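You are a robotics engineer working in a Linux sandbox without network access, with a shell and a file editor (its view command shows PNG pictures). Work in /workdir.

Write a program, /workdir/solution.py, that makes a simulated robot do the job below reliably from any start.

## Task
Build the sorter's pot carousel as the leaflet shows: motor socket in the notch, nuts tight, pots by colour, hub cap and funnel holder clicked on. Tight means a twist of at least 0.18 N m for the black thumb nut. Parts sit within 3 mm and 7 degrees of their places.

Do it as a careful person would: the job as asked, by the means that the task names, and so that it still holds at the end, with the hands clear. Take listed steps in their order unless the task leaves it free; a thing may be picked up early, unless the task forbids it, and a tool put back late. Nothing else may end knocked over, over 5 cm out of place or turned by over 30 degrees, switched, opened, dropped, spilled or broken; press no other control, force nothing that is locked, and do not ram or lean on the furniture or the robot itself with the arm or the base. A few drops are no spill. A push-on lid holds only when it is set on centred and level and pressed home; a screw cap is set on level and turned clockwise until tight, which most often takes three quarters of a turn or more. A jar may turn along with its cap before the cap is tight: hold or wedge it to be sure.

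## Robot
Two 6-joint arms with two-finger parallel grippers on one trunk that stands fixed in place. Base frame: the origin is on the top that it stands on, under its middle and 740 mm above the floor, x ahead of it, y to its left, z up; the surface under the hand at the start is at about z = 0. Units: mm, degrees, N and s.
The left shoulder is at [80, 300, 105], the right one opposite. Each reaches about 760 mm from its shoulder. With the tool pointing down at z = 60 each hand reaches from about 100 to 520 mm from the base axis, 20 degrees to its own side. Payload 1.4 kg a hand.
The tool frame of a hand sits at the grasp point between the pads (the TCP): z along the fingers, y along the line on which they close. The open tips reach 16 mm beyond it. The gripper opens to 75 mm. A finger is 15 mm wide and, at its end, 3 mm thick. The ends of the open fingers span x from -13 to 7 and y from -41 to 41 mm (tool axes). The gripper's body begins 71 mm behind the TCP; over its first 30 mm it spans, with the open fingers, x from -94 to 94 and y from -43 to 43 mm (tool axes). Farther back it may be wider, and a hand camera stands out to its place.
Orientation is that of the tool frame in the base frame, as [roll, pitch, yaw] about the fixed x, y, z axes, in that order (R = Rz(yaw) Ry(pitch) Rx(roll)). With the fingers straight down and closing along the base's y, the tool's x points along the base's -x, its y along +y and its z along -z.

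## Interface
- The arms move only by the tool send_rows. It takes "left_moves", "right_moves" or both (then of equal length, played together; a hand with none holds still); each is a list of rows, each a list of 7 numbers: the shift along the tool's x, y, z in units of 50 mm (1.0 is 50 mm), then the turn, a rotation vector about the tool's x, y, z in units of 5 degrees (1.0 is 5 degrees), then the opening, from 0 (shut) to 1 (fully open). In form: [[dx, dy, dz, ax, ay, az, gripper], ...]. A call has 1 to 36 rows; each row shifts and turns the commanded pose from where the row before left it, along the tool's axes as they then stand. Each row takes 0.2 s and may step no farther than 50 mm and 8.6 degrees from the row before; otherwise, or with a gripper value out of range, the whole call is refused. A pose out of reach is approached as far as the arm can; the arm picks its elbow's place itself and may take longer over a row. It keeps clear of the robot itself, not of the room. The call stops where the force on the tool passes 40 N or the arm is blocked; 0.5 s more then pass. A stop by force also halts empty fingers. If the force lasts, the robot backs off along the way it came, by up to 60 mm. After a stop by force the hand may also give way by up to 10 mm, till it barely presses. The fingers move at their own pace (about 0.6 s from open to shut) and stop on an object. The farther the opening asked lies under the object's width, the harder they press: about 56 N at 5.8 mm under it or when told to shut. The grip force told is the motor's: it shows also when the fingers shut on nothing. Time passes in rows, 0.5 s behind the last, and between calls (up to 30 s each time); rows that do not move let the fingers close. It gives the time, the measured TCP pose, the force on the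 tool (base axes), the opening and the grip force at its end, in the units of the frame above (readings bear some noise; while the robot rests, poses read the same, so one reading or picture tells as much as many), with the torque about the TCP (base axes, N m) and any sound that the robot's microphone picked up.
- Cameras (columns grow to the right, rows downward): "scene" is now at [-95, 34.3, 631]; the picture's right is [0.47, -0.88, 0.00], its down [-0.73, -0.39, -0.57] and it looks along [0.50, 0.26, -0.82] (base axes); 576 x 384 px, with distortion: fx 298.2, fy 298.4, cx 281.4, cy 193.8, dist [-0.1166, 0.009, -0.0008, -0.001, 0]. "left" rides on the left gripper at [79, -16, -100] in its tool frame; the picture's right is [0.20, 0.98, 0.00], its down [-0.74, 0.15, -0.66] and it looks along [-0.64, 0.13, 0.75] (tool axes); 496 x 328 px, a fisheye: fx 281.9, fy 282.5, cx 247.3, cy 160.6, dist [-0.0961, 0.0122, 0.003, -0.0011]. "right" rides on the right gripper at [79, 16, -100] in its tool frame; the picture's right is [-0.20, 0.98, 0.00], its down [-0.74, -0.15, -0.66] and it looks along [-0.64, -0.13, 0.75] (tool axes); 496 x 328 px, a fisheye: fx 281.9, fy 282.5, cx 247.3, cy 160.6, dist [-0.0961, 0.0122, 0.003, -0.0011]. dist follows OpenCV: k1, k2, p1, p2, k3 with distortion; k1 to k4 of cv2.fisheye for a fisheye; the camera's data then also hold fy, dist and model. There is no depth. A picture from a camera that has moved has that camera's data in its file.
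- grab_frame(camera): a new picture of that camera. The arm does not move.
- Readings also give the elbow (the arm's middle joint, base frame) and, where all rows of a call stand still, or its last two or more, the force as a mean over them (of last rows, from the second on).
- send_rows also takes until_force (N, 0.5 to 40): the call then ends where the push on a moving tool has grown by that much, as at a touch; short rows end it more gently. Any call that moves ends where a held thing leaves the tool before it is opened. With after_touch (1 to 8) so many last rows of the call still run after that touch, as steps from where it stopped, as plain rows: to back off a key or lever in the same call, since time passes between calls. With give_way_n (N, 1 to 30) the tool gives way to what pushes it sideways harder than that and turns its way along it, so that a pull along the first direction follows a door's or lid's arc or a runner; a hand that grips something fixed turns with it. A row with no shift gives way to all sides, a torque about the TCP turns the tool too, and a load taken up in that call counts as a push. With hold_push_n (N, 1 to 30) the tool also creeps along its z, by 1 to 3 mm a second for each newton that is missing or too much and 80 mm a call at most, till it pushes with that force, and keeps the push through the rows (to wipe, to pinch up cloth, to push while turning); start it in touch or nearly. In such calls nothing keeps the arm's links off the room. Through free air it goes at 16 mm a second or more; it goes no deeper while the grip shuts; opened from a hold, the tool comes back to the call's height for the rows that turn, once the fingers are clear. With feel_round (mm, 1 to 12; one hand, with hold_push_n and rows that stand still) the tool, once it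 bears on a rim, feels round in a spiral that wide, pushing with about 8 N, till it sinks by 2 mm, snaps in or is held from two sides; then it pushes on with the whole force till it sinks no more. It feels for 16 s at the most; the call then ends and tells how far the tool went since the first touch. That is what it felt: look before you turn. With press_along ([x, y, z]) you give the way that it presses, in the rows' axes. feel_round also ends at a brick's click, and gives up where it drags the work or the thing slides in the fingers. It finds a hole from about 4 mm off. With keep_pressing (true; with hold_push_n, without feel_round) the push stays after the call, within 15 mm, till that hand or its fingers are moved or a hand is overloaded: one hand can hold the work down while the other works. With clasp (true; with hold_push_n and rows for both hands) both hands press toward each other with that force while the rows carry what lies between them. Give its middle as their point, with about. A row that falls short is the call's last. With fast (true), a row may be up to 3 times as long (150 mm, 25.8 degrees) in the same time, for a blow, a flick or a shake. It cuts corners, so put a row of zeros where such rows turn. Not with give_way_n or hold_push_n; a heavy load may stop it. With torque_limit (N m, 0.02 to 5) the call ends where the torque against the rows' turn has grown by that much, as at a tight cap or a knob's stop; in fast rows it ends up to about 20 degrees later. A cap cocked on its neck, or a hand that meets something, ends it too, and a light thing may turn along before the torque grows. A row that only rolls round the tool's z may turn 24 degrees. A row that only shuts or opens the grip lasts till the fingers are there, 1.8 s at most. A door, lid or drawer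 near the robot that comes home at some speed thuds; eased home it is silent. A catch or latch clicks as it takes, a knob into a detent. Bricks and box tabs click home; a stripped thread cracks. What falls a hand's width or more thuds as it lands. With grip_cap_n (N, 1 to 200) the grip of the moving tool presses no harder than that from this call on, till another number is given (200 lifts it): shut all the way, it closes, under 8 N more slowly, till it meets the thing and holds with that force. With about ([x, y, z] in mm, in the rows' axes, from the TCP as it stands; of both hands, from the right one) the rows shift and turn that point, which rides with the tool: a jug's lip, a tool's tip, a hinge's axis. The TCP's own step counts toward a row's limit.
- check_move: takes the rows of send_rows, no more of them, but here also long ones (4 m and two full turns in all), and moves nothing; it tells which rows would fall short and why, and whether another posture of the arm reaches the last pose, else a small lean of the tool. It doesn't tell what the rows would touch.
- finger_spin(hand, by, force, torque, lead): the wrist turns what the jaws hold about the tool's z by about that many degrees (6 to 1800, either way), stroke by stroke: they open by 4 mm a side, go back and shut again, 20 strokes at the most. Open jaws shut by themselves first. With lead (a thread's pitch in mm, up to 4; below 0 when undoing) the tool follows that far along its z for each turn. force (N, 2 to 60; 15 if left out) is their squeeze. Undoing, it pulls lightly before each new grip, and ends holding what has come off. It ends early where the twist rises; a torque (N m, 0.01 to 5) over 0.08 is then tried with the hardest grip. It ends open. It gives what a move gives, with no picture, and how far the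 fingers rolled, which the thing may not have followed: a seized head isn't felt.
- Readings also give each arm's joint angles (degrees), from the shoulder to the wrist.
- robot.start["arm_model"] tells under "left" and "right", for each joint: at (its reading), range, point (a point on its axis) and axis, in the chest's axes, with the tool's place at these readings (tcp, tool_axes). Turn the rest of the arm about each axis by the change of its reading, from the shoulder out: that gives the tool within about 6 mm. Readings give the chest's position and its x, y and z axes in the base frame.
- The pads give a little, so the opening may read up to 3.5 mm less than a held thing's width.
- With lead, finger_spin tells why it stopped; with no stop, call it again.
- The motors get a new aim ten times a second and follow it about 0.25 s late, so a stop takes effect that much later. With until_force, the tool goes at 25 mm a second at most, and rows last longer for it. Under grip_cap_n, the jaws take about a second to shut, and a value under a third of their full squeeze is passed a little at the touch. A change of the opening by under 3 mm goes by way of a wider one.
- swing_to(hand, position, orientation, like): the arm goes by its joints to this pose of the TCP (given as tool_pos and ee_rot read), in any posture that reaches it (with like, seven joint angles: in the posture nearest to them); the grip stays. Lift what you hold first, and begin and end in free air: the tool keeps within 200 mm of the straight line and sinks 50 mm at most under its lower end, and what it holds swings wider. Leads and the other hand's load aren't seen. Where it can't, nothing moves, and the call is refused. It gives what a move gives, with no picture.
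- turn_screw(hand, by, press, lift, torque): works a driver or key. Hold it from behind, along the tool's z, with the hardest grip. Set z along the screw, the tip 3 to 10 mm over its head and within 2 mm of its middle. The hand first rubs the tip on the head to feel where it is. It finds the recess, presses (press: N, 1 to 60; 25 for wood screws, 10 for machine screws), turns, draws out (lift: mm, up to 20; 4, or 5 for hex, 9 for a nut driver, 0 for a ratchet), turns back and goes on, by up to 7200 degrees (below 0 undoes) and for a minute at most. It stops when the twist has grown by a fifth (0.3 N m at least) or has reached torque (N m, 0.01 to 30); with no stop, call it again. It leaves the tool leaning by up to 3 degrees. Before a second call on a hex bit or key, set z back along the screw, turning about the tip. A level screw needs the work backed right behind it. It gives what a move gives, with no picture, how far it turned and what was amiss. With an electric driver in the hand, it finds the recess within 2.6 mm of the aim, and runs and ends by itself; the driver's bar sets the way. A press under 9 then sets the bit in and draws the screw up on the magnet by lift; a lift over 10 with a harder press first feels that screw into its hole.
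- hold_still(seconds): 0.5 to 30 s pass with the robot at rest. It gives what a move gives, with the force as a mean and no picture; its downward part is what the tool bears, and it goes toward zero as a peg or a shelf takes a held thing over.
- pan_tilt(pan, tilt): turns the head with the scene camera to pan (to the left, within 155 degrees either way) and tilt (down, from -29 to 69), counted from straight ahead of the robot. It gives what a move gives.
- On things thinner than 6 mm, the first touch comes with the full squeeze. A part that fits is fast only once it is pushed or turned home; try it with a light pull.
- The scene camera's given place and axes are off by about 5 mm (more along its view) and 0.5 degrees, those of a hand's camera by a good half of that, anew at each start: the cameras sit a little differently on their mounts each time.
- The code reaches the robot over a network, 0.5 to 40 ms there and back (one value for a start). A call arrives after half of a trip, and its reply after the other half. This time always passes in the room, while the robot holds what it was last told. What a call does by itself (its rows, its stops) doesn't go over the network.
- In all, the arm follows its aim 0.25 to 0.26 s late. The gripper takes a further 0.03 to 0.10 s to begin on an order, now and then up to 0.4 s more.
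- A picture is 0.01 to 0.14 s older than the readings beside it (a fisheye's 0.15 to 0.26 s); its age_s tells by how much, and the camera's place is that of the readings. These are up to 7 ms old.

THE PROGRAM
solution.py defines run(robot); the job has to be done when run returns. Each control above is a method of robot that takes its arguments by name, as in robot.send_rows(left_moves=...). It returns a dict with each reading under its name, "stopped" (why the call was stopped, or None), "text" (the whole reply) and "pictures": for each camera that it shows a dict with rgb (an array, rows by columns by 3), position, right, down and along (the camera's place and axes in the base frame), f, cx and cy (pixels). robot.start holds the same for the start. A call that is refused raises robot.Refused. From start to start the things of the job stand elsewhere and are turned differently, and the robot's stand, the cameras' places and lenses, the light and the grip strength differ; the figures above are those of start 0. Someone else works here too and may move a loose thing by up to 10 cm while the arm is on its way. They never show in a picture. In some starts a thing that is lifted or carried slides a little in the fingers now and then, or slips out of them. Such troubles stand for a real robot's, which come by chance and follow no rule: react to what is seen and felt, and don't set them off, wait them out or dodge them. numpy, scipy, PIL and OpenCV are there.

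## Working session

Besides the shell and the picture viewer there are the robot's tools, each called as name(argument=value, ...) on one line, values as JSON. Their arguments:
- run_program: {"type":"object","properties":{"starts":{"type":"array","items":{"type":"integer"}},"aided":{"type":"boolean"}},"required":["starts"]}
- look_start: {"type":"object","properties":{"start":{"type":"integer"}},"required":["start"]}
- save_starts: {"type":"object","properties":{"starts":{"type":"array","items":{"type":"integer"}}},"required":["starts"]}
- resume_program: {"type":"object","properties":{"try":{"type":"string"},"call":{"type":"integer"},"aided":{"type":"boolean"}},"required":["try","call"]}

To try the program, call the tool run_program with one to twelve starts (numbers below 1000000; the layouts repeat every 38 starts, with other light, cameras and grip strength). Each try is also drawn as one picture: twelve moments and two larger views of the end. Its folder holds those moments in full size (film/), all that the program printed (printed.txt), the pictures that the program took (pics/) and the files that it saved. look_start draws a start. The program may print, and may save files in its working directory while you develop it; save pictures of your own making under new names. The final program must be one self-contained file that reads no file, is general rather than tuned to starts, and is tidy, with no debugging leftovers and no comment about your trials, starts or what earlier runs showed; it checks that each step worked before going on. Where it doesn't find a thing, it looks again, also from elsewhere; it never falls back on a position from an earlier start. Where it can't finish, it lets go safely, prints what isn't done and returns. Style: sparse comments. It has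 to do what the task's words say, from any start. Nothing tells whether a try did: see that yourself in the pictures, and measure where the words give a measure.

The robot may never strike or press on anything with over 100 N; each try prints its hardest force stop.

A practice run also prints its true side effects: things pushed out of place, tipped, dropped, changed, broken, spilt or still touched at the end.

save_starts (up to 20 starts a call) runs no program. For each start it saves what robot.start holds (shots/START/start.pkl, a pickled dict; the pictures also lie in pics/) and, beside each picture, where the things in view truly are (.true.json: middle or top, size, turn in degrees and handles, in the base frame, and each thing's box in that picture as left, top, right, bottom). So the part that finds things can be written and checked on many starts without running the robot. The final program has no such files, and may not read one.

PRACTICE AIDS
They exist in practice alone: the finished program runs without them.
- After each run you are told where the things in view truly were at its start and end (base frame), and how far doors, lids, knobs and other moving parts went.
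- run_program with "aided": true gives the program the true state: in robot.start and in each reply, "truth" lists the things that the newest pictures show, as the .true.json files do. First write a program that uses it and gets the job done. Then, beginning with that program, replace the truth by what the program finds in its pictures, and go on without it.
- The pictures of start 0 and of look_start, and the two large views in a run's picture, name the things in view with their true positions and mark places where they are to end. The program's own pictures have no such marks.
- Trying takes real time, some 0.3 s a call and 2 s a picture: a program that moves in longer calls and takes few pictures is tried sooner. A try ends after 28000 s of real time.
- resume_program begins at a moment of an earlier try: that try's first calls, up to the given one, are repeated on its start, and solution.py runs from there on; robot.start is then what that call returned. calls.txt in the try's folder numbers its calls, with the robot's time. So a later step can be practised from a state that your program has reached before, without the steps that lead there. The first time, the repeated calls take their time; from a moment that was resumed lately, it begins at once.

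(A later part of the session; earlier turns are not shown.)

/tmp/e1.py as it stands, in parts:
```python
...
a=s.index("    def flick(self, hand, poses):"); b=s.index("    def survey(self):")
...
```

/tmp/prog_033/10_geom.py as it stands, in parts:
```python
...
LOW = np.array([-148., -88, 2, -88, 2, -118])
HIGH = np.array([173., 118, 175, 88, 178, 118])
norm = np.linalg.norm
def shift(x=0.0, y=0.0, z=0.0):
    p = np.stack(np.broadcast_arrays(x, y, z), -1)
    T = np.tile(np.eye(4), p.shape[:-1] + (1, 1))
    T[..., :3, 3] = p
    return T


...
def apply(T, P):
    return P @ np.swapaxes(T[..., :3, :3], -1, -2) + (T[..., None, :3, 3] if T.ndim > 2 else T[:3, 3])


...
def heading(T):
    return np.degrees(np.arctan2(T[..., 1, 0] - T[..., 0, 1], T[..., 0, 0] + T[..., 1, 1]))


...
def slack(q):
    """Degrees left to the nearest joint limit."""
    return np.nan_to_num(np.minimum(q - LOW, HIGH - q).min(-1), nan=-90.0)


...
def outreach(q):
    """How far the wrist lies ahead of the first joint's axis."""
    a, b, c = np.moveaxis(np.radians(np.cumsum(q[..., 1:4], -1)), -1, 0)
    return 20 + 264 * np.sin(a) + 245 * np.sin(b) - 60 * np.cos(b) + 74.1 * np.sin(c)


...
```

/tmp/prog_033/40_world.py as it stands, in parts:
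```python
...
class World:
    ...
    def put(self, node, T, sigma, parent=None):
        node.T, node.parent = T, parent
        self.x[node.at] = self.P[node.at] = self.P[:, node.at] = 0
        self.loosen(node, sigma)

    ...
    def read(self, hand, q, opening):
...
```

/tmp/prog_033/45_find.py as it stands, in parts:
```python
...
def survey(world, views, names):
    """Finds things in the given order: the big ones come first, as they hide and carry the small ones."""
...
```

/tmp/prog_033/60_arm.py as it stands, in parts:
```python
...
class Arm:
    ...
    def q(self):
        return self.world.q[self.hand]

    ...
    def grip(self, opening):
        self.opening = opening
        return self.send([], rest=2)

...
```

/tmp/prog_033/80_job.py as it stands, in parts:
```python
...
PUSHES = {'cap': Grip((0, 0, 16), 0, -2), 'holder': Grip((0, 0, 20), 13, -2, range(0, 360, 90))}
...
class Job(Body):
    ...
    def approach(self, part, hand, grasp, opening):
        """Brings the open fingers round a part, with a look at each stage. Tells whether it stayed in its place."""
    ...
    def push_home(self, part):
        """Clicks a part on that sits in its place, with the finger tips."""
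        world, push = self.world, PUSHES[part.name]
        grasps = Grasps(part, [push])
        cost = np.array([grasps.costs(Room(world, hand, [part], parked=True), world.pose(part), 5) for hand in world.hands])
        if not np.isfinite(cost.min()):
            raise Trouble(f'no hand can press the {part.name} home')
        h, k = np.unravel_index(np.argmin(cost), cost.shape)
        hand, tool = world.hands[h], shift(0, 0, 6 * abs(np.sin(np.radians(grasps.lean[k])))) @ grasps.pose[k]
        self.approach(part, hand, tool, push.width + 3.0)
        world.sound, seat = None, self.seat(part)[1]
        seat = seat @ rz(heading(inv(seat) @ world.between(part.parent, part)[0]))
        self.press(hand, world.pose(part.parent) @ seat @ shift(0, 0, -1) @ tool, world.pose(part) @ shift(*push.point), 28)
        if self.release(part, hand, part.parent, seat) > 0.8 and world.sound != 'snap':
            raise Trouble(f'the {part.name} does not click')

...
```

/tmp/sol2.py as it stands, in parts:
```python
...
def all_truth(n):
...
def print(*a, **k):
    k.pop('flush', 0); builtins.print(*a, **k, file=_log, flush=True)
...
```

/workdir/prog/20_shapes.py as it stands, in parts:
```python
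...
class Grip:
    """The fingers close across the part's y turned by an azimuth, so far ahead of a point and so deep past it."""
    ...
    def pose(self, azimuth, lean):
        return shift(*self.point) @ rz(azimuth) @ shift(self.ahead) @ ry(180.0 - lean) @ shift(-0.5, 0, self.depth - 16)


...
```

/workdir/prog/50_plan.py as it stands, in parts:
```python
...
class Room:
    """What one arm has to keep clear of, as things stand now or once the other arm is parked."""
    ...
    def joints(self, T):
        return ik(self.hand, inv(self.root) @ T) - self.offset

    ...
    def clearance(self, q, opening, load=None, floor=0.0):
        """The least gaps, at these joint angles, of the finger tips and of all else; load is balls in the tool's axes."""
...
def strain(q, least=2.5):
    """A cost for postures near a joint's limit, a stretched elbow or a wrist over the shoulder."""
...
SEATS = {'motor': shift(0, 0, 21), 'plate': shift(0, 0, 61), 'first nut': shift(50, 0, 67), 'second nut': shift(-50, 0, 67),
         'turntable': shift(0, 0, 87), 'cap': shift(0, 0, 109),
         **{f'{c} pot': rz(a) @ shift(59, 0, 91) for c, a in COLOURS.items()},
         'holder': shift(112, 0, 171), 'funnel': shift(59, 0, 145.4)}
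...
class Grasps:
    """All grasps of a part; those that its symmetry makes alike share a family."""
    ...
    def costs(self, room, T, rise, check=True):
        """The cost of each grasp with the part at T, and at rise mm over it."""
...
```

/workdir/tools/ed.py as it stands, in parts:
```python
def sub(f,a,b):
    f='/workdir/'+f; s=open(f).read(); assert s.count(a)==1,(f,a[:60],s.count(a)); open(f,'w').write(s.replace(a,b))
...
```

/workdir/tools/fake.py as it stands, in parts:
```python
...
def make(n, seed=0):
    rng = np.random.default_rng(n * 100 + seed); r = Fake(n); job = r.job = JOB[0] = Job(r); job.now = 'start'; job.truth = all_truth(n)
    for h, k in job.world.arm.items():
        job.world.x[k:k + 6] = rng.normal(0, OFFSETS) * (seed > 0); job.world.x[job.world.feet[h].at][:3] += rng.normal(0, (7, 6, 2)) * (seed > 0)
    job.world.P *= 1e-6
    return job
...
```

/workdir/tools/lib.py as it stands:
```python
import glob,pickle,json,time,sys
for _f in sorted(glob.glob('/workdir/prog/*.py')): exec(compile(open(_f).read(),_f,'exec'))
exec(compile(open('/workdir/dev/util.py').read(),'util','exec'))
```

```bash
cd /workdir; cat prog/60_arm.py prog/70_body.py; cat tools/fake.py
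```

```text
# ---------------------------------------------------------------- moving a soft arm

STIFFNESS = np.radians([80, 80, 80, 10, 10, 10])
FRICTION = np.array([0.3, 0.5, 0.6, 0.5, 0.35, 0.5])
ROCKING = (2.0, 2.0, -1.7, -1.7, 1.3, 1.3, -1.0, -1.0, 0.7, 0)


def take_readings(world, reply):
    for hand in SIDE:
        q = np.delete(reply[f'{hand}_joint angles'], 2)
        p = fk(hand, q)[:3, 3]
        J = jacobian(hand, q, p)[:3]
        finer = J.T @ np.linalg.solve(J @ J.T + 2 * np.eye(3), reply[f'{hand}_tool_pos'] - p)
        world.read(hand, q + finer, reply[f'{hand}_opening'])


class Arm:
    """Keeps track of the commanded joint angles (aim), and of how far they have to lead the read ones (sag)."""

    def __init__(self, robot, world, hand):
        self.robot, self.world, self.hand = robot, world, hand
        self.aim, self.bias, self.opening, self.adrift = self.q, np.zeros(6), 75.0, True
        self.reply = robot.start

    @property
    def q(self):
        return self.world.q[self.hand]

    def sag(self, q):
        part = self.world.held(self.hand)
        return self.bias - (gravity(self.hand, q, part.kind.mass if part else 0) - gravity(self.hand, q, 0)) / STIFFNESS

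    def note(self, reply):
        self.reply = reply
        for sound in re.findall('snap|click|pop', ' '.join(re.findall('heard.*', reply['text']))):
            self.world.sound = 'pop' if sound == 'pop' else 'snap'
        if 'would meet' in reply['text']:
            self.world.berth = min(self.world.berth + 8, 24)
        take_readings(self.world, reply)

    def send(self, aims, rest=0, openings=(), **options):
        """One row to each aim, or more where the step is long. Tells whether all rows ran."""
        rows, last, most = [], self.aim, 3.05 if options.get('fast') else 1
        for k, aim in enumerate(np.clip([*aims, *[aims[-1] if len(aims) else last] * rest], LOW + 0.3, HIGH - 0.3)):
            self.opening = openings[k] if k < len(openings) else self.opening
            step = untwist(inv(fk(self.hand, last)) @ fk(self.hand, aim))
            poses = fk(self.hand, np.linspace(last, aim, 2 + int(max(norm(step[:3]) / 46, norm(step[3:]) / 8) / most)))
            rows += [[*(untwist(D) / (50, 50, 50, 5, 5, 5)).tolist(), self.opening / 75] for D in inv(poses[:-1]) @ poses[1:]]
            last = aim
        for k in range(0, len(rows), 36):
            self.note(self.robot.send_rows(**{f'{self.hand}_moves': rows[k:k + 36]}, **options))
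            through = not self.reply['stopped'] and 'short' not in self.reply['text']
            if not through:
                last, self.adrift = self.q + self.sag(self.q), True
                break
        self.aim, part = last, self.world.held(self.hand)
        if part and self.world.opening[self.hand] < 12:
            self.world.attach(part, None)
            raise Lost(part)
        return through

    def glide(self, waypoints, pace=1.0):
        """Aims that take the joints through the waypoints, with a lead for sag and friction."""
        aims, last = [], self.q
        for q in waypoints:
            poses = fk(self.hand, np.linspace(last, q, 9))
            steps = np.array([untwist(D) for D in inv(poses[:-1]) @ poses[1:]])
            n = 1 + int(8 * max(norm(steps[:, :3], axis=1).max() / 30, norm(steps[:, 3:], axis=1).max() / 5.3) / pace)
            t, lead = np.linspace(0, 1, n + 1)[1:, None], 0.8 * FRICTION * np.clip((q - last) / 0.4, -1, 1)
            aims += [p + self.sag(p) + lead for p in last + (q - last) * (t - 0.07 * np.sin(2 * np.pi * t))]
            last = q
        return aims

    def miss(self, q):
        """The TCP's shift from where it is at these readings."""
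        return fk(self.hand, self.q)[:3, 3] - fk(self.hand, q)[:3, 3]

    def settle(self, way, pace=1.0, tolerance=1.5, tries=3):
        """Goes along the waypoints, then rocks the joints ever less so that friction leaves them at the last one."""
        aims, q = self.glide(way, pace), way[-1]
        for _ in range(tries):
            aims += [q + self.sag(q) + k * FRICTION * (1, 1, -1, 1, -1, 1) for k in ROCKING]
            if not self.send(aims, rest=1):
                return False
            aims, lag = [], np.clip(q - self.q, -1, 1)
            self.bias = np.clip(self.bias + lag * np.where(np.abs(lag) > 0.3, 0.8, 0.4), -2, 2)
            if norm(self.miss(q) * (1, 1, 0.5)) < tolerance:
                break
        return True

    def pushing(self, q, point, force, torque=(0, 0, 0)):
        """The aim that makes a point of the tool bear on something with this force and torque at the readings q."""
        J = jacobian(self.hand, q, point)
        return q + self.sag(q) + (np.degrees(J[:3]).T @ force / 1000 + J[3:].T @ torque) / STIFFNESS

    def grip(self, opening):
        self.opening = opening
        return self.send([], rest=2)

    def swing(self, aim):
        """Sets the aim outright, which makes it known again."""
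        T = fk(self.hand, aim)
        try:
            self.note(self.robot.swing_to(hand=self.hand, position=T[:3, 3].tolist(), like=np.insert(aim, 2, 0).tolist(),
                                          orientation=Rotation.from_matrix(T[:3, :3]).as_euler('xyz', degrees=True).tolist()))
        except self.robot.Refused:
            return False
        self.adrift = bool(self.reply['stopped'])
        self.aim = self.q + self.sag(self.q) if self.adrift else aim
        return not self.adrift


# ---------------------------------------------------------------- looking about and getting about

SLID, MOVED = np.array([4, 1, 4, 3, 8, 3.0]), np.array([6, 6, 0.5, 0.3, 0.3, 8])
INWARD = np.array([48, 0, 70, 75, 90, 0.0])
TIPS = np.array([(0, 38.0, 16), (0, -38.0, 16)])
FLICKS = np.array([[(0, 0, 0, 80), (30, 15, 20, 0)], [(0, 0, 50, 0), (35, 20, 0, 70)]])
LARGE = ['plate', 'white tray', 'grey tray', 'basket', 'leaflet']
SMALL = ['plate', 'turntable', 'base', 'holder', 'funnel', *(f'{colour} pot' for colour in COLOURS), 'cap', 'motor',
         'first nut', 'second nut']


class Body:
    def __init__(self, robot):
        self.robot, self.world = robot, World()
        take_readings(self.world, robot.start)
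        self.arms = {hand: Arm(robot, self.world, hand) for hand in SIDE}
        self.finger_views, self.view, self.mistaken = dict.fromkeys(SIDE, 0), None, []

    def picture(self, camera):
        return self.world.view(camera, self.robot.grab_frame(camera=camera)['pictures'][camera])

    def panorama(self, pans=(48, 12, -25)):
        views = []
        for pan in pans:
            take_readings(self.world, self.robot.pan_tilt(pan=pan, tilt=52))
            views.append(self.picture('scene'))
        return views

    def middle(self, part):
        return apply(self.world.pose(part), part.kind.shape.middle)

    def look(self, hand, *wanted):
        """Takes a picture and corrects the estimate by all that is near. Gives the scores of those parts."""
        world, held = self.world, self.world.held(hand)
        self.view = view = self.picture(hand)
        if held:
            world.loosen(held, 0.03 * SLID)
        elif self.finger_views[hand] < 4:
            self.finger_views[hand] += world.see_fingers(view)
        eye, base = world.pose(world.camera(view))[:3, 3], world.parts['base']
        away = {p: norm(self.middle(p) - eye) for p in world.known() if not p.kind.rough and p.parent != OTHER[hand]}
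        near = sorted((p for p in away if away[p] < 330 or p in wanted), key=lambda p: away[p] / p.kind.shape.radius)
        strays = {p: (SLID, p) if p is held else (MOVED, p if p.parent is None else base) for p in wanted}
        return {p: world.see(view, p, *strays.get(p, ())) for p in near}

    def sight(self, hand, part):
        """Looks at a part that stands free. Tells whether it is where it was; if it has moved, it is found anew."""
        world, score = self.world, self.look(hand, part)[part]
        before, middle = world.pose(part), self.middle(part)
        on_carousel = apply(before, part.kind.shape.points)[:, 2].min() > 17
        if score > 0.72 and (part.sure or part.name not in ('motor', 'funnel')) or score and on_carousel:
            return True
        if not find(world, [self.view], part, middle):
            if score or self.covered(hand, part):
                return True
            raise Lost(part)
        step = inv(before) @ world.pose(part)
        turn = abs(wrap(heading(step), 360 / part.kind.turns)) if part.kind.turns else 0
        same = norm(self.middle(part) - middle) < 12 and max(turn, tilt(step)) < 12
        part.sure &= bool(same)
        return same

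    def covered(self, hand, part):
        """Whether something stands between the hand's camera and a part."""
        line = np.linspace(self.middle(part), self.world.pose(self.world.cameras[hand])[:3, 3], 30)[4:]
        return Room(self.world, hand, [part]).distance(line[None]).min() < 3

    def load(self, hand):
        part = self.world.held(hand)
        if part:
            balls = solid_balls(part.kind.solids)
            return np.c_[apply(self.world.between(hand, part)[0], balls[:, :3]), balls[:, 3]]

    def spread(self, hand):
        return max(self.arms[hand].opening, self.world.opening[hand])

    def travel(self, hand, q, settle=False):
        arm = self.arms[hand]
        if arm.adrift:
            arm.swing(arm.aim)
        room = Room(self.world, hand)
        near = norm(room.tool(q)[:3, 3] - room.tool(arm.q)[:3, 3]) < 70
        ways = (room.path(arm.q, q, self.spread(hand), self.load(hand), margin) for margin in (22, 14, 8)[int(near):])
        way = next(filter(None, ways), None)
        if way is None:
            raise Trouble(f'the {hand} arm has no clear way')
        if not (arm.settle(way, tries=1) if settle else arm.send(arm.glide(way), rest=2)):
            raise Trouble(f'the {hand} arm was stopped')

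    def park(self, *hands):
        for hand in hands:
            if hand in self.world.hands and np.abs(self.arms[hand].q - PARKED).max() > 5:
                self.travel(hand, PARKED)

    def over(self, hand, tool, rise, back=0):
        """Readings about so far over a tool pose, and so far back from it, as far as the joints allow."""
        room = Room(self.world, hand)
        poses = np.array([shift(0, 0, k * rise * up) @ tool @ shift(0, 0, -k * (back + rise * (1 - up)))
                          for k in np.linspace(1, 0, 6) for up in (0.5, 1, 0)])
        q = np.clip(room.joints(poses), LOW + 4, HIGH - 4)
        q = q[(q[:, 2] > 26) & (outreach(q) > 45)]
        if not len(q):
            raise Trouble('a pose is out of reach')
        gap = np.min(room.clearance(q, self.spread(hand), self.load(hand)), 0)
        return q[np.argmax(np.minimum(gap, 18) - 0.2 * np.arange(len(q)))]

    def reach(self, hand, tool, tolerance=1.0):
        """Goes straight to a tool pose nearby."""
        arm, now = self.arms[hand], self.world.pose(hand)
        step = untwist(inv(now) @ tool)
        way = [self.world.joints(hand, now @ twist(step * k)) for k in ([1] if norm(step[:3]) < 25 else [0.5, 1])]
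        if not arm.settle(way, 0.4, tolerance):
            raise Trouble(f'the {hand} arm was stopped')

    def behold(self, point, appeal=lambda eye: 0.0, far=90):
        """Brings the camera of an empty hand to where it sees a point well; appeal rates its places. Gives the hand."""
        azimuth, lean, back = (a.ravel() for a in np.meshgrid(range(0, 360, 20), (-15, 0, 15, 30, 45, 60), far + np.r_[0, 40, 90]))
        tool, options = shift(*point) @ rz(azimuth) @ ry(180 - lean) @ shift(0.47 * back - 32, 0, -back), []
        for hand in self.world.hands:
            room = Room(self.world, hand, parked=True)
            q = room.joints(tool)
            cost = strain(q) + np.abs(lean) / 40 + back / 50 - appeal((tool @ camera_mount(hand))[:, :3, 3])
            ok = np.flatnonzero(np.isfinite(cost) & (tool[:, 2, 3] > 70))
            if len(ok) and not self.world.held(hand):
                options += [(cost[k], hand, q[k]) for k in ok[np.min(room.clearance(q[ok], 75), 0) > 22]]
        if not options:
            raise Trouble('no hand can look there')
        _, hand, q = min(options, key=lambda option: option[0])
        self.park(OTHER[hand])
        self.arms[hand].opening = 75.0
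        self.travel(hand, q)
        return hand

    def hooked(self, hand):
        """Takes a picture; gives the share of the shirt's colour round each finger's tip."""
        self.view = view = self.picture(hand)
        return sample(cv2.blur(view.key('teal'), (37, 37)), view.pixels(apply(inv(camera_mount(hand)), TIPS)))

    def flicks(self, hand, spot, tip):
        """Ways that swing the hand to and fro about a finger's tip over a spot, with the jaws shut and open in turn."""
        rng, balls, calm = np.random.default_rng(0), hand_balls(hand, 75), np.array([190, 25, 0, 0.0])
        stops = [calm, calm]
        for _ in range(600):
            legs = [np.linspace(a, b, 2 + int(norm((b - a) * (0.2, 1, 1, 1)) / 23))[1:] for a, b in zip(stops, stops[1:])]
            z, lean, roll, yaw = np.vstack(legs).T
            T = shift(spot[0] - 35 + lean / 2, spot[1], z) @ rx(roll) @ ry(180 - lean) @ rz(yaw) @ shift(*-tip)
            if np.isfinite(strain(ik(hand, T), 4)).all() and (apply(T, balls[:, :3])[..., 2] - balls[:, 3]).min() > 92:
                yield ik(hand, T), [75 * ((len(legs) - k) % 2) for k, leg in enumerate(legs) for _ in leg]
            swing, stray = FLICKS[rng.integers(2)]
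            middle, swing = calm + rng.uniform(-1, 1, 4) * stray, rng.choice((-1, 1)) * rng.uniform(0.8, 1.15) * swing
            stops = [calm, middle + swing, middle - swing, middle + swing, calm]

    def shake_off(self, hand):
        """A hand that starts in the basket may have the shirt hooked on a finger: flicks it off where it lies."""
        world, arm, shares = self.world, self.arms[hand], self.hooked(hand)
        cloth = np.argwhere(self.view.key('teal') > 0.5)[::20, ::-1]
        if shares.max() < 0.08 or 20 * len(cloth) < 0.08 * self.view.open.size:
            return
        camera, home = world.pose(world.cameras[hand]), arm.q
        spot = np.median(on_level(camera[:3, 3], self.view.rays(cloth) @ camera[:3, :3].T, 40), 0)
        for _, (way, openings) in zip(range(30), self.flicks(hand, spot, TIPS[np.argmax(shares)])):
            if arm.adrift:
                arm.swing(arm.q + arm.sag(arm.q))
            if not arm.send(way, 2, openings, fast=True):
                arm.grip(75)
            shares = self.hooked(hand)
            self.trace('hooked', shares, len(way))
            if shares.max() < 0.08 and world.pose(hand)[2, 3] > 150:
                return
        print(f'The shirt stays hooked on the {hand} hand, which is left where it was.')
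        arm.swing(home)
        world.hands.remove(hand)

    def survey(self):
        """Finds the things with the scene camera, from postures that leave different places hidden."""
        world, views = self.world, self.panorama()
        survey(world, views, ['basket', 'leaflet', 'base'])
        self.park(*SIDE)
        views += self.panorama((-25, 12, 48))
        if world.parts['base'].T is not None and 'left' in world.hands:
            self.travel('left', INWARD)
            views += self.panorama((48,))
            self.park('left')
        for part in world.known():
            part.T = None
        survey(world, views, LARGE + SMALL)

    def outlooks(self, near):
        """Ever more views in which a missing part may show."""
        self.park(*SIDE)
        yield self.panorama()
        for hand in self.world.hands:
            self.travel(hand, INWARD)
            yield self.panorama((12 + 28 * SIDE[hand],))
            self.park(hand)
        spots = np.mgrid[90:541:150, -450:601:150, 0:1].reshape(3, -1).T
        for spot in [near, *spots[np.argsort(norm(spots - near, axis=1))]]:
            try:
                hand = self.behold(spot, far=190)
            except Trouble:
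                continue
            self.look(hand)
            yield [self.view]

    def locate(self, part):
        """Looks for a part near where it was, then everywhere."""
        world = self.world
        near = np.array([260, 300, 0.0]) if part.T is None else self.middle(part) * (1, 1, 0)
        wrong = [(p, 30) for p, name in self.mistaken if name == part.name]
        if part.T is not None and len(world.family(part)) == 1:
            self.mistaken.append((near, part.name))
        for views in self.outlooks(near):
            barred = wrong if views[0].camera == 'scene' else ()
            if find(world, views, part, near, barred) or find(world, views, part, None, barred):
                part.sure = False
                return
        part.T = None
        raise Trouble(f'the {part.name} is nowhere to be seen')

    def inspect(self, part):
        """Makes out from close by how a part lies, and on which side the motor has its socket."""
        world, votes, tried = self.world, np.zeros(4), np.zeros(4)
        for _ in range(7):
            middle, sides = self.middle(part), -(world.pose(part) @ rz(np.arange(4) * 90))[:, :3, 1]

            def shown(eye):
                return ramp(unit(eye - middle + (0, 0, 28)) @ sides.T, 0.2, 0.55) * (part.name == 'motor')

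            hand = self.behold(middle - (0, 0, 15), lambda eye: 4 * shown(eye) @ ((votes > -2.5) * 0.5 ** tried))
            if not self.sight(hand, part):
                votes, tried = np.zeros(4), np.zeros(4)
            if part.name == 'motor':
                votes += label_votes(world, self.view, part)
                tried += shown(world.pose(world.cameras[hand])[:3, 3])
                self.trace('votes', votes, tried)
                if np.diff(np.sort(votes))[-1] < 2.5:
                    continue
                world.attach(part, None, 90 * np.argmax(votes))
            part.sure = True
            return
        raise Trouble('the side of the motor with the socket does not show')
"""kinematic stand-in: python3 tools/fake.py 0-37 [seed] [v]"""
exec(open('/workdir/tools/lib.py').read())
import traceback
_s = open('/workdir/prog/10_geom.py').read(); exec(_s[_s.index('def ik('):_s.index('def slack')].replace('def ik', 'def ik2').replace('0.985', '0.9995'))
class Fake:
    class Refused(Exception): pass
    def __init__(s, n):
        s.start = pickle.load(open(f'/workdir/shots/{n % 38}/start.pkl', 'rb')); s.t = s.n = 0; s.notes = []
        s.q = {h: np.delete(s.start[h + '_joint angles'], 2) for h in SIDE}; s.cmd = {h: fk(h, s.q[h]) for h in SIDE}; s.open = dict.fromkeys(SIDE, 75.)
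    def reply(s, stopped=None, text=''):
        s.n += 1; r = dict(stopped=stopped, text=text)
        for h in SIDE: r.update({h + '_joint angles': np.insert(s.q[h], 2, 0), h + '_tool_pos': fk(h, s.q[h])[:3, 3], h + '_opening': s.open[h], h + '_ft_torque': 0})
        return r
    def width(s, h):
        w = s.job.world; T = w.pose(h)
        if w.held(h): return w.opening[h]
        best = [(norm(apply(inv(T) @ w.pose(p), g.point)[:2] * (.4, 1)) + max(abs(apply(inv(T) @ w.pose(p), g.point)[2] - 16 + g.depth) - 2, 0), g.width) for p in w.known() for g in p.kind.grips]
        d, width = min(best); return width - .8 if d < 15 else 0
    def send_rows(s, left_moves=None, right_moves=None, fast=False, torque_limit=None):
        h, rows = ('left', left_moves) if left_moves else ('right', right_moves); k = 3 if fast else 1; job = s.job; qs = []
        assert 1 <= len(rows) <= 36
        if any(norm(r[:3]) > k or norm(r[3:6]) * 5 > 8.6 * k for r in rows): s.notes.append('REFUSED'); raise s.Refused('step')
        s.t += .5 + .2 * len(rows)
        for r in rows:
            T = s.cmd[h] @ twist(np.multiply(r[:6], (50, 50, 50, 5, 5, 5))); q = ik2(h, T)
            if slack(q) < 0: s.notes.append(f'short {q.round()} {traceback.extract_stack()[-3].name}'); return s.reply(text='short')
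            s.cmd[h] = T; s.open[h] = r[6] * 75 if r[6] > .33 or r[6] * 75 > s.open[h] else max(r[6] * 75, s.width(h))
            s.q[h] = q - job.arms[h].sag(q); qs.append(s.q[h])
        caller = [f.name for f in traceback.extract_stack()]
        if 'travel' in caller or 'back_off' in caller:
            tips, rest = Room(job.world, h).clearance(np.array(qs), s.open[h], job.load(h) if 'travel' in caller else None)
            if rest.min() < -1.5 or tips.min() < -4: s.notes.append(f'graze {tips.min():.0f} {rest.min():.0f} row {np.argmin(np.minimum(tips, rest))}/{len(qs)} {job.now} {"<".join(c for c in caller[-3:-7:-1])}')
        if torque_limit and not fast and untwist(job.world.between(job.world.parts['base'], job.world.parts[job.now])[0])[2] < 67.05: return s.reply('torque')
        return s.reply()
    def swing_to(s, hand, position, like, orientation):
        q = np.delete(like, 2); s.cmd[hand] = fk(hand, q); s.q[hand] = q - s.job.arms[hand].sag(q); s.t += .8; return s.reply()
def fake_look(job, hand, *wanted):
    job.view = type('V', (), dict(camera=hand))(); w = job.world; f = w.parts['funnel']
    if f.parent is None and 85 < tilt(w.pose(f)) < 125:
        T = w.pose(f); c = apply(T, np.array([0, 0, 23.])); yaw = np.degrees(np.arctan2(T[1, 2], T[0, 2]))
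        w.put(f, resting(f.kind.shape, shift(*c) @ rz(yaw) @ ry(73.3) @ shift(0, 0, -23), floor_at(w, c)[0]), np.ones(6))
    return {p: .9 for p in w.known()}
def fake_survey(job):
    for name, T in job.truth.items(): job.world.put(job.world.parts[name], T, np.ones(6) * .01)
    w, rng = job.world, np.random.default_rng(1)
    for p in w.parts.values():
        while p.T is None:
            at = np.r_[rng.uniform(110, 330), w.pose(w.parts['plate'])[1, 3] + (rng.uniform(350, 600) if 'pot' in p.name or p.name == 'cap' else rng.uniform(-120, 80)), 14]
            if Room(w, 'left').distance(at[None, None], (Room(w, 'left').solids[:, 5] > 2.1))[0, 0] > 42 and norm(floor_at(w, at)[1]) > 28: w.put(p, shift(*at[:2], floor_at(w, at)[0]), np.ones(6) * .01)
    job.park(*SIDE)
    if 'left' in job.world.hands: job.travel('left', INWARD); job.park('left')
_release = Job.release
def release(job, part, hand, host, seat):
    w = job.world; w.put(part, inv(w.pose(hand)) @ w.pose(host) @ seat, np.ones(6) * .01, hand); return _release(job, part, hand, host, seat)
Job.release = release
_press = Job.press
def fake_press(job, hand, *a):
    _press(job, hand, *a)
    if not job.world.held(hand): job.world.sound = 'snap'
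_next_leg = next_leg
def next_leg(world, part, *a):
    r = _next_leg(world, part, *a); G = Grasps(part); k = np.argmin(norm(G.pose - r[2], axis=(1, 2)))
    p = G.pinching(Room(world, r[0], [part], parked=True), world.pose(part))[k]
    if p > .25 or r[1].cost > 1.4: JOB[0].robot.notes.append(f'<{part.name[:5]} pinch {p:.2f} grip {part.kind.grips.index(r[1])}>')
    return r
JOB = [None]
def fake_stud(job, *a): job.dip(a[1], job.aligned(*a, 6.5), 4)
Job.feel_stud = fake_stud
def label_votes(world, view, motor):
    eye = world.pose(world.cameras[view.camera])[:3, 3]; sides = -(world.pose(motor) @ rz(np.arange(4) * 90))[:, :3, 1]
    return ramp(unit(eye - world.pose(motor)[:3, 3] - (0, 0, 20)) @ sides.T, .15, .33) * (4, -4, -4, -4)
def find(*a, **k): return True
def tr(job, *a):
    if VERB: print('  ', *a)
    if a[0] == 'leg': job.robot.notes.append(a[1].replace(' ', '')[:3] + ':' + a[2][0].upper() + '+' * a[3]) if a[3] or a[2] != 'left' else None
    if a[0] == 'stroke': job.robot.notes.append(f'{a[1][0]}{a[2]:.0f}')
    if a[0] == 'TROUBLE': job.robot.notes.append(f'!{a[1]} [{">".join(f.name for f in traceback.extract_tb(a[1].__traceback__)[1:])}]')
Body.look, Body.survey, Body.trace, Job.press = fake_look, fake_survey, tr, fake_press
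Body.mark = lambda job, name: setattr(job, 'now', name)
Body.shake_off = lambda job, *a: False
def make(n, seed=0):
    rng = np.random.default_rng(n * 100 + seed); r = Fake(n); job = r.job = JOB[0] = Job(r); job.now = 'start'; job.truth = all_truth(n)
    for h, k in job.world.arm.items():
        job.world.x[k:k + 6] = rng.normal(0, OFFSETS) * (seed > 0); job.world.x[job.world.feet[h].at][:3] += rng.normal(0, (7, 6, 2)) * (seed > 0)
    job.world.P *= 1e-6
    return job
_path = Room.path
def path(room, start, goal, opening, load, margin):
    t = time.process_time(); r = _path(room, start, goal, opening, load, margin); g = room.clearance(np.array([start, goal]), opening, load)
    if r is None and margin < 10 or time.process_time() - t > 2.5: print('   PATH', room.hand, r and len(r), round(time.process_time() - t, 1), start.round(), goal.round(), room.tool(start)[:3, 3].round(), room.tool(goal)[:3, 3].round(), np.round(g).T.ravel(), load is not None)
    return r
Room.path = path
VERB = len(sys.argv) > 3
if __name__ == '__main__' and len(sys.argv) > 1:
    for n in ([k for a in sys.argv[1].split(',') for k in range(int(a.split('-')[0]), int(a.split('-')[-1]) + 1)]):
        job = make(n, int(sys.argv[2]) if len(sys.argv) > 2 else 0); t = time.process_time()
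        try: job.build()
        except Exception as e: job.robot.notes.append('CRASH ' + traceback.format_exc()[-400:])
        notes = [x for k, x in enumerate(job.robot.notes) if x not in job.robot.notes[:k] or len(x) < 9]
        print(n, len(job.done), f'{job.robot.t:.0f}s cpu {time.process_time() - t:.0f}', '; '.join(notes), flush=True)
```

```bash
cd /workdir; export OMP_NUM_THREADS=1 OPENBLAS_NUM_THREADS=1; cat > /tmp/h1.py <<'E'
import sys; sys.argv=sys.argv[:1]
exec(open('/workdir/tools/fake.py').read())
for n in range(38):
    T=all_truth(n)['base']; p=apply(T,np.array([112,0,0.])); r=apply(T,np.array([59,0,0.]))
    print(n, T[:2,3].round(), round(heading(T)), 'post',p[:2].round(), 'dJ1', round(norm(p[:2]-(60,300))), round(norm(p[:2]-(60,-300))))
E
python3 /tmp/h1.py; python3 tools/fake.py 25 1 v | tail -30
```

```text
0 [247. 331.] 94 post [239. 443.] dJ1 229 764
1 [340. 323.] 79 post [362. 433.] dJ1 330 793
2 [367. 384.] 178 post [255. 388.] dJ1 214 715
3 [306. -81.] -5 post [418. -91.] dJ1 530 414
4 [259. 262.] -25 post [361. 214.] dJ1 313 596
5 [307. 341.] -160 post [202. 302.] dJ1 142 619
6 [233. 329.] 90 post [233. 441.] dJ1 223 761
7 [312. 183.] -90 post [312.  71.] dJ1 341 448
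8 [297. 192.] -2 post [409. 188.] dJ1 366 600
9 [341. 270.] -10 post [452. 251.] dJ1 395 676
10 [306. 275.] -99 post [288. 164.] dJ1 266 517
11 [334. 250.] 2 post [446. 254.] dJ1 389 675
12 [335. 225.] -168 post [226. 202.] dJ1 193 529
13 [319. 286.] -91 post [317. 174.] dJ1 287 539
14 [346. 170.] 173 post [235. 184.] dJ1 210 514
15 [311. 282.] -88 post [315. 170.] dJ1 286 535
16 [259. -95.] 2 post [371. -91.] dJ1 500 375
17 [282. 177.] -83 post [296.  66.] dJ1 332 435
18 [215. -42.] 166 post [107. -15.] dJ1 318 289
19 [276. 224.] -10 post [387. 205.] dJ1 340 601
20 [339. -81.] -6 post [451. -93.] dJ1 554 442
21 [305. 178.] 179 post [193. 180.] dJ1 179 498
22 [242.  35.] 154 post [142.  84.] dJ1 231 393
23 [288. 391.] -98 post [273. 280.] dJ1 214 618
24 [372. 161.] -166 post [264. 134.] dJ1 263 479
25 [302. 371.] -172 post [191. 356.] dJ1 142 669
26 [316.  95.] 0 post [428.  95.] dJ1 421 540
27 [349. 178.] 179 post [237. 180.] dJ1 214 511
28 [315. 275.] -90 post [315. 163.] dJ1 289 529
29 [308. 123.] 160 post [203. 162.] dJ1 199 483
30 [303. 320.] 167 post [194. 346.] dJ1 142 659
31 [392. 248.] -160 post [287. 209.] dJ1 245 558
32 [266. 251.] -21 post [370. 211.] dJ1 323 598
33 [347. 226.] 13 post [456. 252.] dJ1 399 679
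34 [361. 353.] 163 post [254. 385.] dJ1 212 712
35 [251.  70.] -148 post [156.  11.] dJ1 305 325
36 [267. 403.] -179 post [155. 401.] dJ1 139 708
37 [284. 179.] -171 post [173. 161.] dJ1 179 475
   round 0.0006501702675012109
   gripped 44.2 45
   gate 8.7 (0, 0) [-0.02 -0.06  0.65 -1.5   2.2  -0.01]
   released 0.9 [ 0.  0.  0. -0.  0. -0.]
   leg holder left True
   round 0.0004820100348080926
   gripped 21.2 22
   leg holder left False
   round 0.00017430448764261432
   gripped 21.2 22
   gate 15.3 (0, 0) [-8.99 -3.22  1.09  2.3  -6.22 -0.05]
   press 5.6 [-10.92  -4.22  -9.47] None
   press 11.2 [-22.24  -8.66 -17.85] None
   press 16.799999999999997 [-33.91 -13.27 -25.11] None
   press 22.4 [-39.16 -14.55 -30.97] None
   press 28.0 [-41.96 -14.56 -36.45] None
   released 0.9 [ 0. -0.  0.  0. -0.  0.]
   TROUBLE no hand can press the holder home
   TROUBLE no hand can press the holder home
   TROUBLE no hand can press the holder home
   TROUBLE no hand can press the holder home
   TROUBLE no hand can press the holder home
25 10 747s cpu 16 l38; l142; hol:L+; graze -5 8 row 0/5 holder back_off<set_down<advance<mount; !no hand can press the holder home [advance>push_home]; CRASH         ~~~~~~~~~^^
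  File "/workdir/prog/80_job.py", line 431, in build
    self.mount(self.world.parts[name])
    ~~~~~~~~~~^^^^^^^^^^^^^^^^^^^^^^^^
  File "/workdir/prog/80_job.py", line 421, in mount
    raise Trouble(f'the {part.name} could not be mounted ({troubles[-1] if troubles else "it takes too many steps"})')
Trouble: the holder could not be mounted (no hand can press the holder home)
```

```bash
cd /workdir; export OMP_NUM_THREADS=1 OPENBLAS_NUM_THREADS=1; cat tools/ed.py; python3 - <<'E'
exec(open('/workdir/tools/ed.py').read())
sub('prog/80_job.py', '''        """Clicks a part on that sits in its place, with the finger tips."""
        world, push = self.world, PUSHES[part.name]
        grasps = Grasps(part, [push])
        cost = np.array([grasps.costs(Room(world, hand, [part], parked=True), world.pose(part), 5) for hand in world.hands])
''', '''        """Clicks a part on that sits in its place, with the finger tips or, where they cannot get on top, in their grip."""
        world, push = self.world, PUSHES[part.name]
        grasps = Grasps(part, [push, *part.kind.grips[:2]])
        cost = np.array([grasps.costs(Room(world, hand, [part], parked=True), world.pose(part), 5) for hand in world.hands])
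        cost += [0 if grip is push else 8 for grip in grasps.grip]
''')
sub('prog/80_job.py', '''        hand, tool = world.hands[h], shift(0, 0, 6 * abs(np.sin(np.radians(grasps.lean[k])))) @ grasps.pose[k]
        self.approach(part, hand, tool, push.width + 3.0)
''', '''        hand, tool = world.hands[h], grasps.pose[k]
        if grasps.grip[k] is push:
            tool = shift(0, 0, 6 * abs(np.sin(np.radians(grasps.lean[k])))) @ tool
            self.approach(part, hand, tool, push.width + 3.0)
        else:
            self.approach(part, hand, tool, grasps.opening[k])
            self.arms[hand].grip(0)
''')
E
(python3 tools/fake.py 25,30,34 1; python3 tools/fake.py 25,5 2) > /tmp/a.txt 2>&1 & (python3 tools/fake.py 36,5,25 3;  python3 tools/fake.py 30,36 2) > /tmp/b.txt 2>&1; wait; cat /tmp/a.txt /tmp/b.txt
```

```text
def sub(f,a,b):
    f='/workdir/'+f; s=open(f).read(); assert s.count(a)==1,(f,a[:60],s.count(a)); open(f,'w').write(s.replace(a,b))
def between(f,a,z,b):
    """replace from the start of a up to (not including) z"""
    f='/workdir/'+f; s=open(f).read(); assert s.count(a)==1,(f,a,s.count(a)); i=s.index(a); j=s.index(z,i+len(a)) if z else len(s); open(f,'w').write(s[:i]+b+s[j:])
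25 12 813s cpu 18 l38; l142; hol:L+; graze -5 8 row 0/5 holder back_off<set_down<advance<mount; <funne pinch 0.60 grip 0>
30 12 891s cpu 48 l38; sec:R+; l142; hol:L+; graze -5 8 row 0/5 holder back_off<set_down<advance<mount; fun:L+
34 12 798s cpu 15 l38; l142; hol:L+; graze -4 8 row 0/5 holder back_off<set_down<advance<mount
25 12 805s cpu 19 l38; l142; hol:L+; graze -5 8 row 0/5 holder back_off<set_down<advance<mount; <funne pinch 0.60 grip 0>
5 12 779s cpu 13 l38; l142
36 12 820s cpu 30 l38; sec:R+; l142; hol:L+; graze -5 8 row 0/5 holder back_off<set_down<advance<mount; <holde pinch 0.00 grip 2>
5 12 765s cpu 13 l38; l142
25 12 804s cpu 17 l38; l142; hol:L+; graze -5 8 row 0/5 holder back_off<set_down<advance<mount; <funne pinch 0.50 grip 0>
30 10 734s cpu 14 l38; sec:R+; l142; <holde pinch 0.30 grip 2>; !no hand can press the holder home [advance>push_home]; CRASH         ~~~~~~~~~^^
  File "/workdir/prog/80_job.py", line 437, in build
    self.mount(self.world.parts[name])
    ~~~~~~~~~~^^^^^^^^^^^^^^^^^^^^^^^^
  File "/workdir/prog/80_job.py", line 427, in mount
    raise Trouble(f'the {part.name} could not be mounted ({troubles[-1] if troubles else "it takes too many steps"})')
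Trouble: the holder could not be mounted (no hand can press the holder home)

36 12 819s cpu 30 l38; sec:R+; l142; hol:L+; graze -5 8 row 0/5 holder back_off<set_down<advance<mount; <holde pinch 0.00 grip 2>
```

```bash
cd /workdir; export OMP_NUM_THREADS=1 OPENBLAS_NUM_THREADS=1; sed -n 60,181p prog/10_geom.py; cat > /tmp/h2.py <<'E'
import sys; a=sys.argv[1:]; sys.argv=sys.argv[:1]
exec(open('/workdir/tools/fake.py').read())
job=make(int(a[0]),int(a[1])); job.survey(); w=job.world; base=w.parts['base']
for name in list(SEATS)[:-1]: w.put(w.parts[name], SEATS[name], np.ones(6)*.01, base)
part=w.parts['holder']
push=Grip((0,0,20),13,-2,leans=range(-60,91,6))
G=Grasps(part,[push]); room=Room(w,'left',[part],parked=True)
tool=w.pose(part)@G.pose; q=room.joints(tool)
ok=np.isfinite(q).all(1)
tips,rest=room.clearance(np.nan_to_num(q),29)
az=np.repeat(push.azimuths,len(push.leans))
sl=slack(q)
for k in np.argsort(-np.nan_to_num(np.minimum(sl,(outreach(q)-45)/2),nan=-99))[:25]:
    print(az[k],G.lean[k],q[k].round(),round(sl[k],1),round(outreach(q[k])),tips[k].round(),rest[k].round(), G.costs(room,w.pose(part),5)[k].round(1))
print(LOW,HIGH)
E
python3 /tmp/h2.py 30 2
```

```text
def wrap(a, period=360.0):
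    return (a + period / 2) % period - period / 2


def ramp(v, lo, hi):
    return np.clip((v - lo) / (hi - lo), 0, 1)


def twist(v):
    """The pose of a shift and a rotation vector."""
    return frame(Rotation.from_rotvec(v[3:], degrees=True).as_matrix(), v[:3])


def untwist(T):
    return np.r_[T[:3, 3], Rotation.from_matrix(T[:3, :3]).as_rotvec(degrees=True)]


def adjoint(T):
    A = np.kron(np.eye(2), T[:3, :3])
    A[:3, 3:] = np.radians(np.cross(T[:3, 3], T[:3, :3].T).T)
    return A


def heading(T):
    return np.degrees(np.arctan2(T[..., 1, 0] - T[..., 0, 1], T[..., 0, 0] + T[..., 1, 1]))


def tilt(T):
    return np.degrees(np.arccos(np.clip(T[..., 2, 2], -1, 1)))


LINKS = [shift(60, 0, 64.1), shift(20, 0, 41), shift(0, 0, 264), shift(-60, 0, 245), shift(0, 0, 74.1), shift()]
TCP = shift(44, 0, 166.3)
AXES = [2, 1, 1, 1, 0, 2]


def chain(hand, q):
    """Frames of the six links and of the tool."""
    s = SIDE[hand]
    angles = (q - (0, 0, 0, 0, 90, 0)) * (-s, 1, 1, 1, -s, -s)
    frames = [shift(0, 300 * s, 0)]
    for j in range(6):
        frames.append(frames[-1] @ LINKS[j] @ spin(AXES[j], angles[..., j]))
    return frames[1:] + [frames[-1] @ TCP]


def fk(hand, q):
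    return chain(hand, q)[-1]


def joint_axes(hand, q):
    """Points on the joints' axes, and their directions."""
    s, frames = SIDE[hand], chain(hand, q)[:6]
    directions = np.array([T[:3, k] for T, k in zip(frames, AXES)]) * np.c_[[-s, 1, 1, 1, -s, -s]]
    return np.array([T[:3, 3] for T in frames]), directions


def jacobian(hand, q, point):
    """Shift of a point that rides with the tool, and the tool's turn, for a degree of each joint."""
    at, direction = joint_axes(hand, q)
    return np.c_[np.radians(np.cross(direction, point - at)), direction].T


def ik(hand, T):
    """Joint angles for tool poses; NaN where the arm is too short."""
    s = SIDE[hand]
    w = (T @ inv(TCP))[..., :3, 3] - (60, 300 * s, 105.1)
    azimuth = np.degrees(np.arctan2(w[..., 1], w[..., 0]))
    M = rz(-azimuth) @ T
    pitch = np.arctan2(M[..., 0, 2], M[..., 2, 2])
    u, v = np.hypot(w[..., 0], w[..., 1]) - 20 - 74.1 * np.sin(pitch), w[..., 2] - 74.1 * np.cos(pitch)
    fore = np.hypot(60, 245)
    c = (u * u + v * v - 264 ** 2 - fore ** 2) / (2 * 264 * fore)
    bend = np.arccos(np.where(np.abs(c) < 0.985, c, np.nan))
    q2 = np.degrees(np.arctan2(u, v) - np.arctan2(fore * np.sin(bend), 264 + fore * c))
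    q3 = np.degrees(bend + np.arctan2(60, 245))
    return np.stack([-s * azimuth, q2, q3, wrap(np.degrees(pitch) - q2 - q3),
                     90 + s * np.degrees(np.arcsin(np.clip(M[..., 1, 2], -1, 1))),
                     -s * np.degrees(np.arctan2(M[..., 1, 0], M[..., 1, 1]))], -1)


def slack(q):
    """Degrees left to the nearest joint limit."""
    return np.nan_to_num(np.minimum(q - LOW, HIGH - q).min(-1), nan=-90.0)


def within_range(hand, q, margin=1.5):
    """Joint angles off their limits that keep the TCP's place, and its turn as far as they can."""
    goal, weight = fk(hand, q), np.repeat([1, 0.1], 3)
    for _ in range(4 * int(slack(q) < margin)):
        q = np.clip(q, LOW + margin, HIGH - margin)
        now, free = fk(hand, q), np.minimum(q - LOW, HIGH - q) > margin + 0.01
        error = np.kron(np.eye(2), now[:3, :3]) @ untwist(inv(now) @ goal)
        q = q + np.linalg.lstsq(jacobian(hand, q, now[:3, 3]) * free * weight[:, None], error * weight, rcond=1e-3)[0]
    return np.clip(q, LOW + margin, HIGH - margin)


def outreach(q):
    """How far the wrist lies ahead of the first joint's axis."""
    a, b, c = np.moveaxis(np.radians(np.cumsum(q[..., 1:4], -1)), -1, 0)
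    return 20 + 264 * np.sin(a) + 245 * np.sin(b) - 60 * np.cos(b) + 74.1 * np.sin(c)


def gravity(hand, q, load):
    """The weight's torque on each joint in N m, with a load in kg at the TCP."""
    frames, (at, direction) = chain(hand, q), joint_axes(hand, q)
    masses = [(1, 1.47, (0, 0, 132)), (2, 0.98, (-54, 0, 121)), (3, 0.47, (0, 0, 55)), (4, 0.4, (0, 0, 0)),
              (5, 0.73, (12, 0, 70)), (6, load, (0, 0, 0))]
    torque = np.zeros(6)
    for link, mass, centre in masses:
        lever = apply(frames[link], np.array(centre)) - at
        torque[:link + 1] += (direction * np.cross(lever, (0, 0, -9.81e-3 * mass))).sum(1)[:link + 1]
    return torque


def camera_mount(hand):
    s = SIDE[hand]
    along = unit(np.array([-0.6438, 0.1297 * s, 0.7541]))
    down = unit(np.cross(along, (0.1996 * s, 0.9799, 0.0019 * s)))
    return frame(np.c_[np.cross(down, along), down, along], (78.7, -15.6 * s, -100.1))
210 36.0 [-16. -51. 117.  78.  92.  -0.] 10.0 59 8.0 22.0 inf
195 36.0 [-34. -49. 116.  81.  74. -27.] 7.0 64 8.0 22.0 inf
225 36.0 [  1. -48. 116.  81. 109.  27.] 6.8 65 9.0 23.0 inf
210 30.0 [-17. -45. 114.  81.  91.  -0.] 6.7 78 8.0 23.0 inf
195 30.0 [-27. -44. 113.  83.  79. -22.] 5.1 81 8.0 22.0 inf
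225 30.0 [ -7. -43. 113.  83. 103.  22.] 4.9 81 9.0 23.0 inf
210 24.0 [-17. -39. 111.  85.  91.  -0.] 3.4 97 9.0 23.0 inf
225 42.0 [ 12. -52. 119.  81. 118.  35.] 6.8 50 9.0 22.0 inf
195 24.0 [-22. -38. 110.  86.  83. -19.] 2.5 99 9.0 23.0 inf
225 24.0 [-11. -38. 110.  86.  99.  18.] 2.4 99 9.0 24.0 inf
195 42.0 [-45. -53. 119.  81.  65. -35.] 7.3 50 8.0 21.0 inf
180 30.0 [-34. -40. 112.  87.  70. -44.] 0.7 89 9.0 22.0 inf
240 30.0 [  1. -40. 112.  88. 113.  43.] 0.4 89 8.0 23.0 inf
210 18.0 [-17. -33. 108.  88.  91.  -0.] 0.1 117 9.0 23.0 inf
180 36.0 [-45. -43. 114.  88.  62. -53.] -0.1 77 9.0 21.0 inf
180 24.0 [-26. -37. 109.  88.  76. -38.] -0.3 103 10.0 23.0 inf
195 18.0 [-19. -33. 108.  88.  86. -17.] -0.5 118 9.0 23.0 inf
240 24.0 [ -7. -36. 109.  88. 106.  37.] -0.5 103 9.0 23.0 inf
240 36.0 [ 11. -43. 114.  88. 121.  52.] -0.5 78 8.0 22.0 inf
225 18.0 [-15. -33. 108.  89.  96.  16.] -0.5 118 9.0 24.0 inf
210 42.0 [-16. -57. 120.  75.  92.  -0.] 13.2 41 8.0 22.0 inf
180 18.0 [-20. -32. 107.  90.  82. -33.] -2.2 119 10.0 23.0 inf
240 18.0 [-13. -32. 107.  90. 101.  32.] -2.3 119 9.0 23.0 inf
225 48.0 [ 29. -54. 120.  86. 131.  50.] 1.8 40 8.0 22.0 inf
195 48.0 [-62. -55. 121.  85.  52. -51.] 2.6 39 8.0 20.0 inf
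[-148.  -88.    2.  -88.    2. -118.] [173. 118. 175.  88. 178. 118.]
```

```bash
cd /workdir; export OMP_NUM_THREADS=1 OPENBLAS_NUM_THREADS=1; cat >> /tmp/h2.py <<'E'
for k in np.flatnonzero((az==210)&(G.lean>=24)&(G.lean<=42)):
    for P in (tool[k], shift(0,0,5)@tool[k], tool[k]@shift(0,0,-22)):
        qq=room.joints(P); print(G.lean[k], qq.round(1), strain(qq), outreach(qq).round(), np.round(room.clearance(qq,29)).ravel(), P[2,2])
E
python3 /tmp/h2.py 30 2 | tail -12
```

```text
24.0 [-16.7 -39.  110.6  84.6  91.4  -0.4] 1.5863220832395168 97.0 [ 9. 23.] -0.9135454576426008
24.0 [-16.6 -38.4 109.1  85.5  91.4  -0.4] 2.1185147146778833 97.0 [12. 27.] -0.9135454576426008
24.0 [-16.5 -38.1 104.8  89.4  91.4  -0.3] inf 89.0 [28. 38.] -0.9135454576426008
30.0 [-16.6 -44.8 113.7  81.3  91.5  -0.4] 0.8166782496773468 78.0 [ 8. 23.] -0.8660254037844387
30.0 [-16.5 -44.1 112.2  82.1  91.5  -0.4] 1.0328720957613742 78.0 [11. 27.] -0.8660254037844387
30.0 [-16.4 -44.1 108.1  86.2  91.6  -0.3] inf 67.0 [27. 38.] -0.8660254037844387
36.0 [-16.4 -50.7 116.9  78.   91.6  -0.3] 1.8657424501318984 59.0 [ 8. 22.] -0.8090169943749473
36.0 [-16.4 -50.  115.4  78.8  91.6  -0.3] 1.858567353441634 59.0 [11. 26.] -0.8090169943749473
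36.0 [-16.1 -50.2 111.5  82.9  91.8  -0.1] inf 46.0 [26. 36.] -0.8090169943749473
42.0 [-16.2 -56.7 120.2  74.8  91.8  -0.2] inf 41.0 [ 8. 22.] -0.743144825477394
42.0 [-16.1 -56.  118.8  75.4  91.8  -0.2] inf 41.0 [10. 26.] -0.743144825477394
42.0 [-15.5 -56.5 115.   79.7  92.3   0.3] inf 27.0 [26. 33.] -0.743144825477394
```

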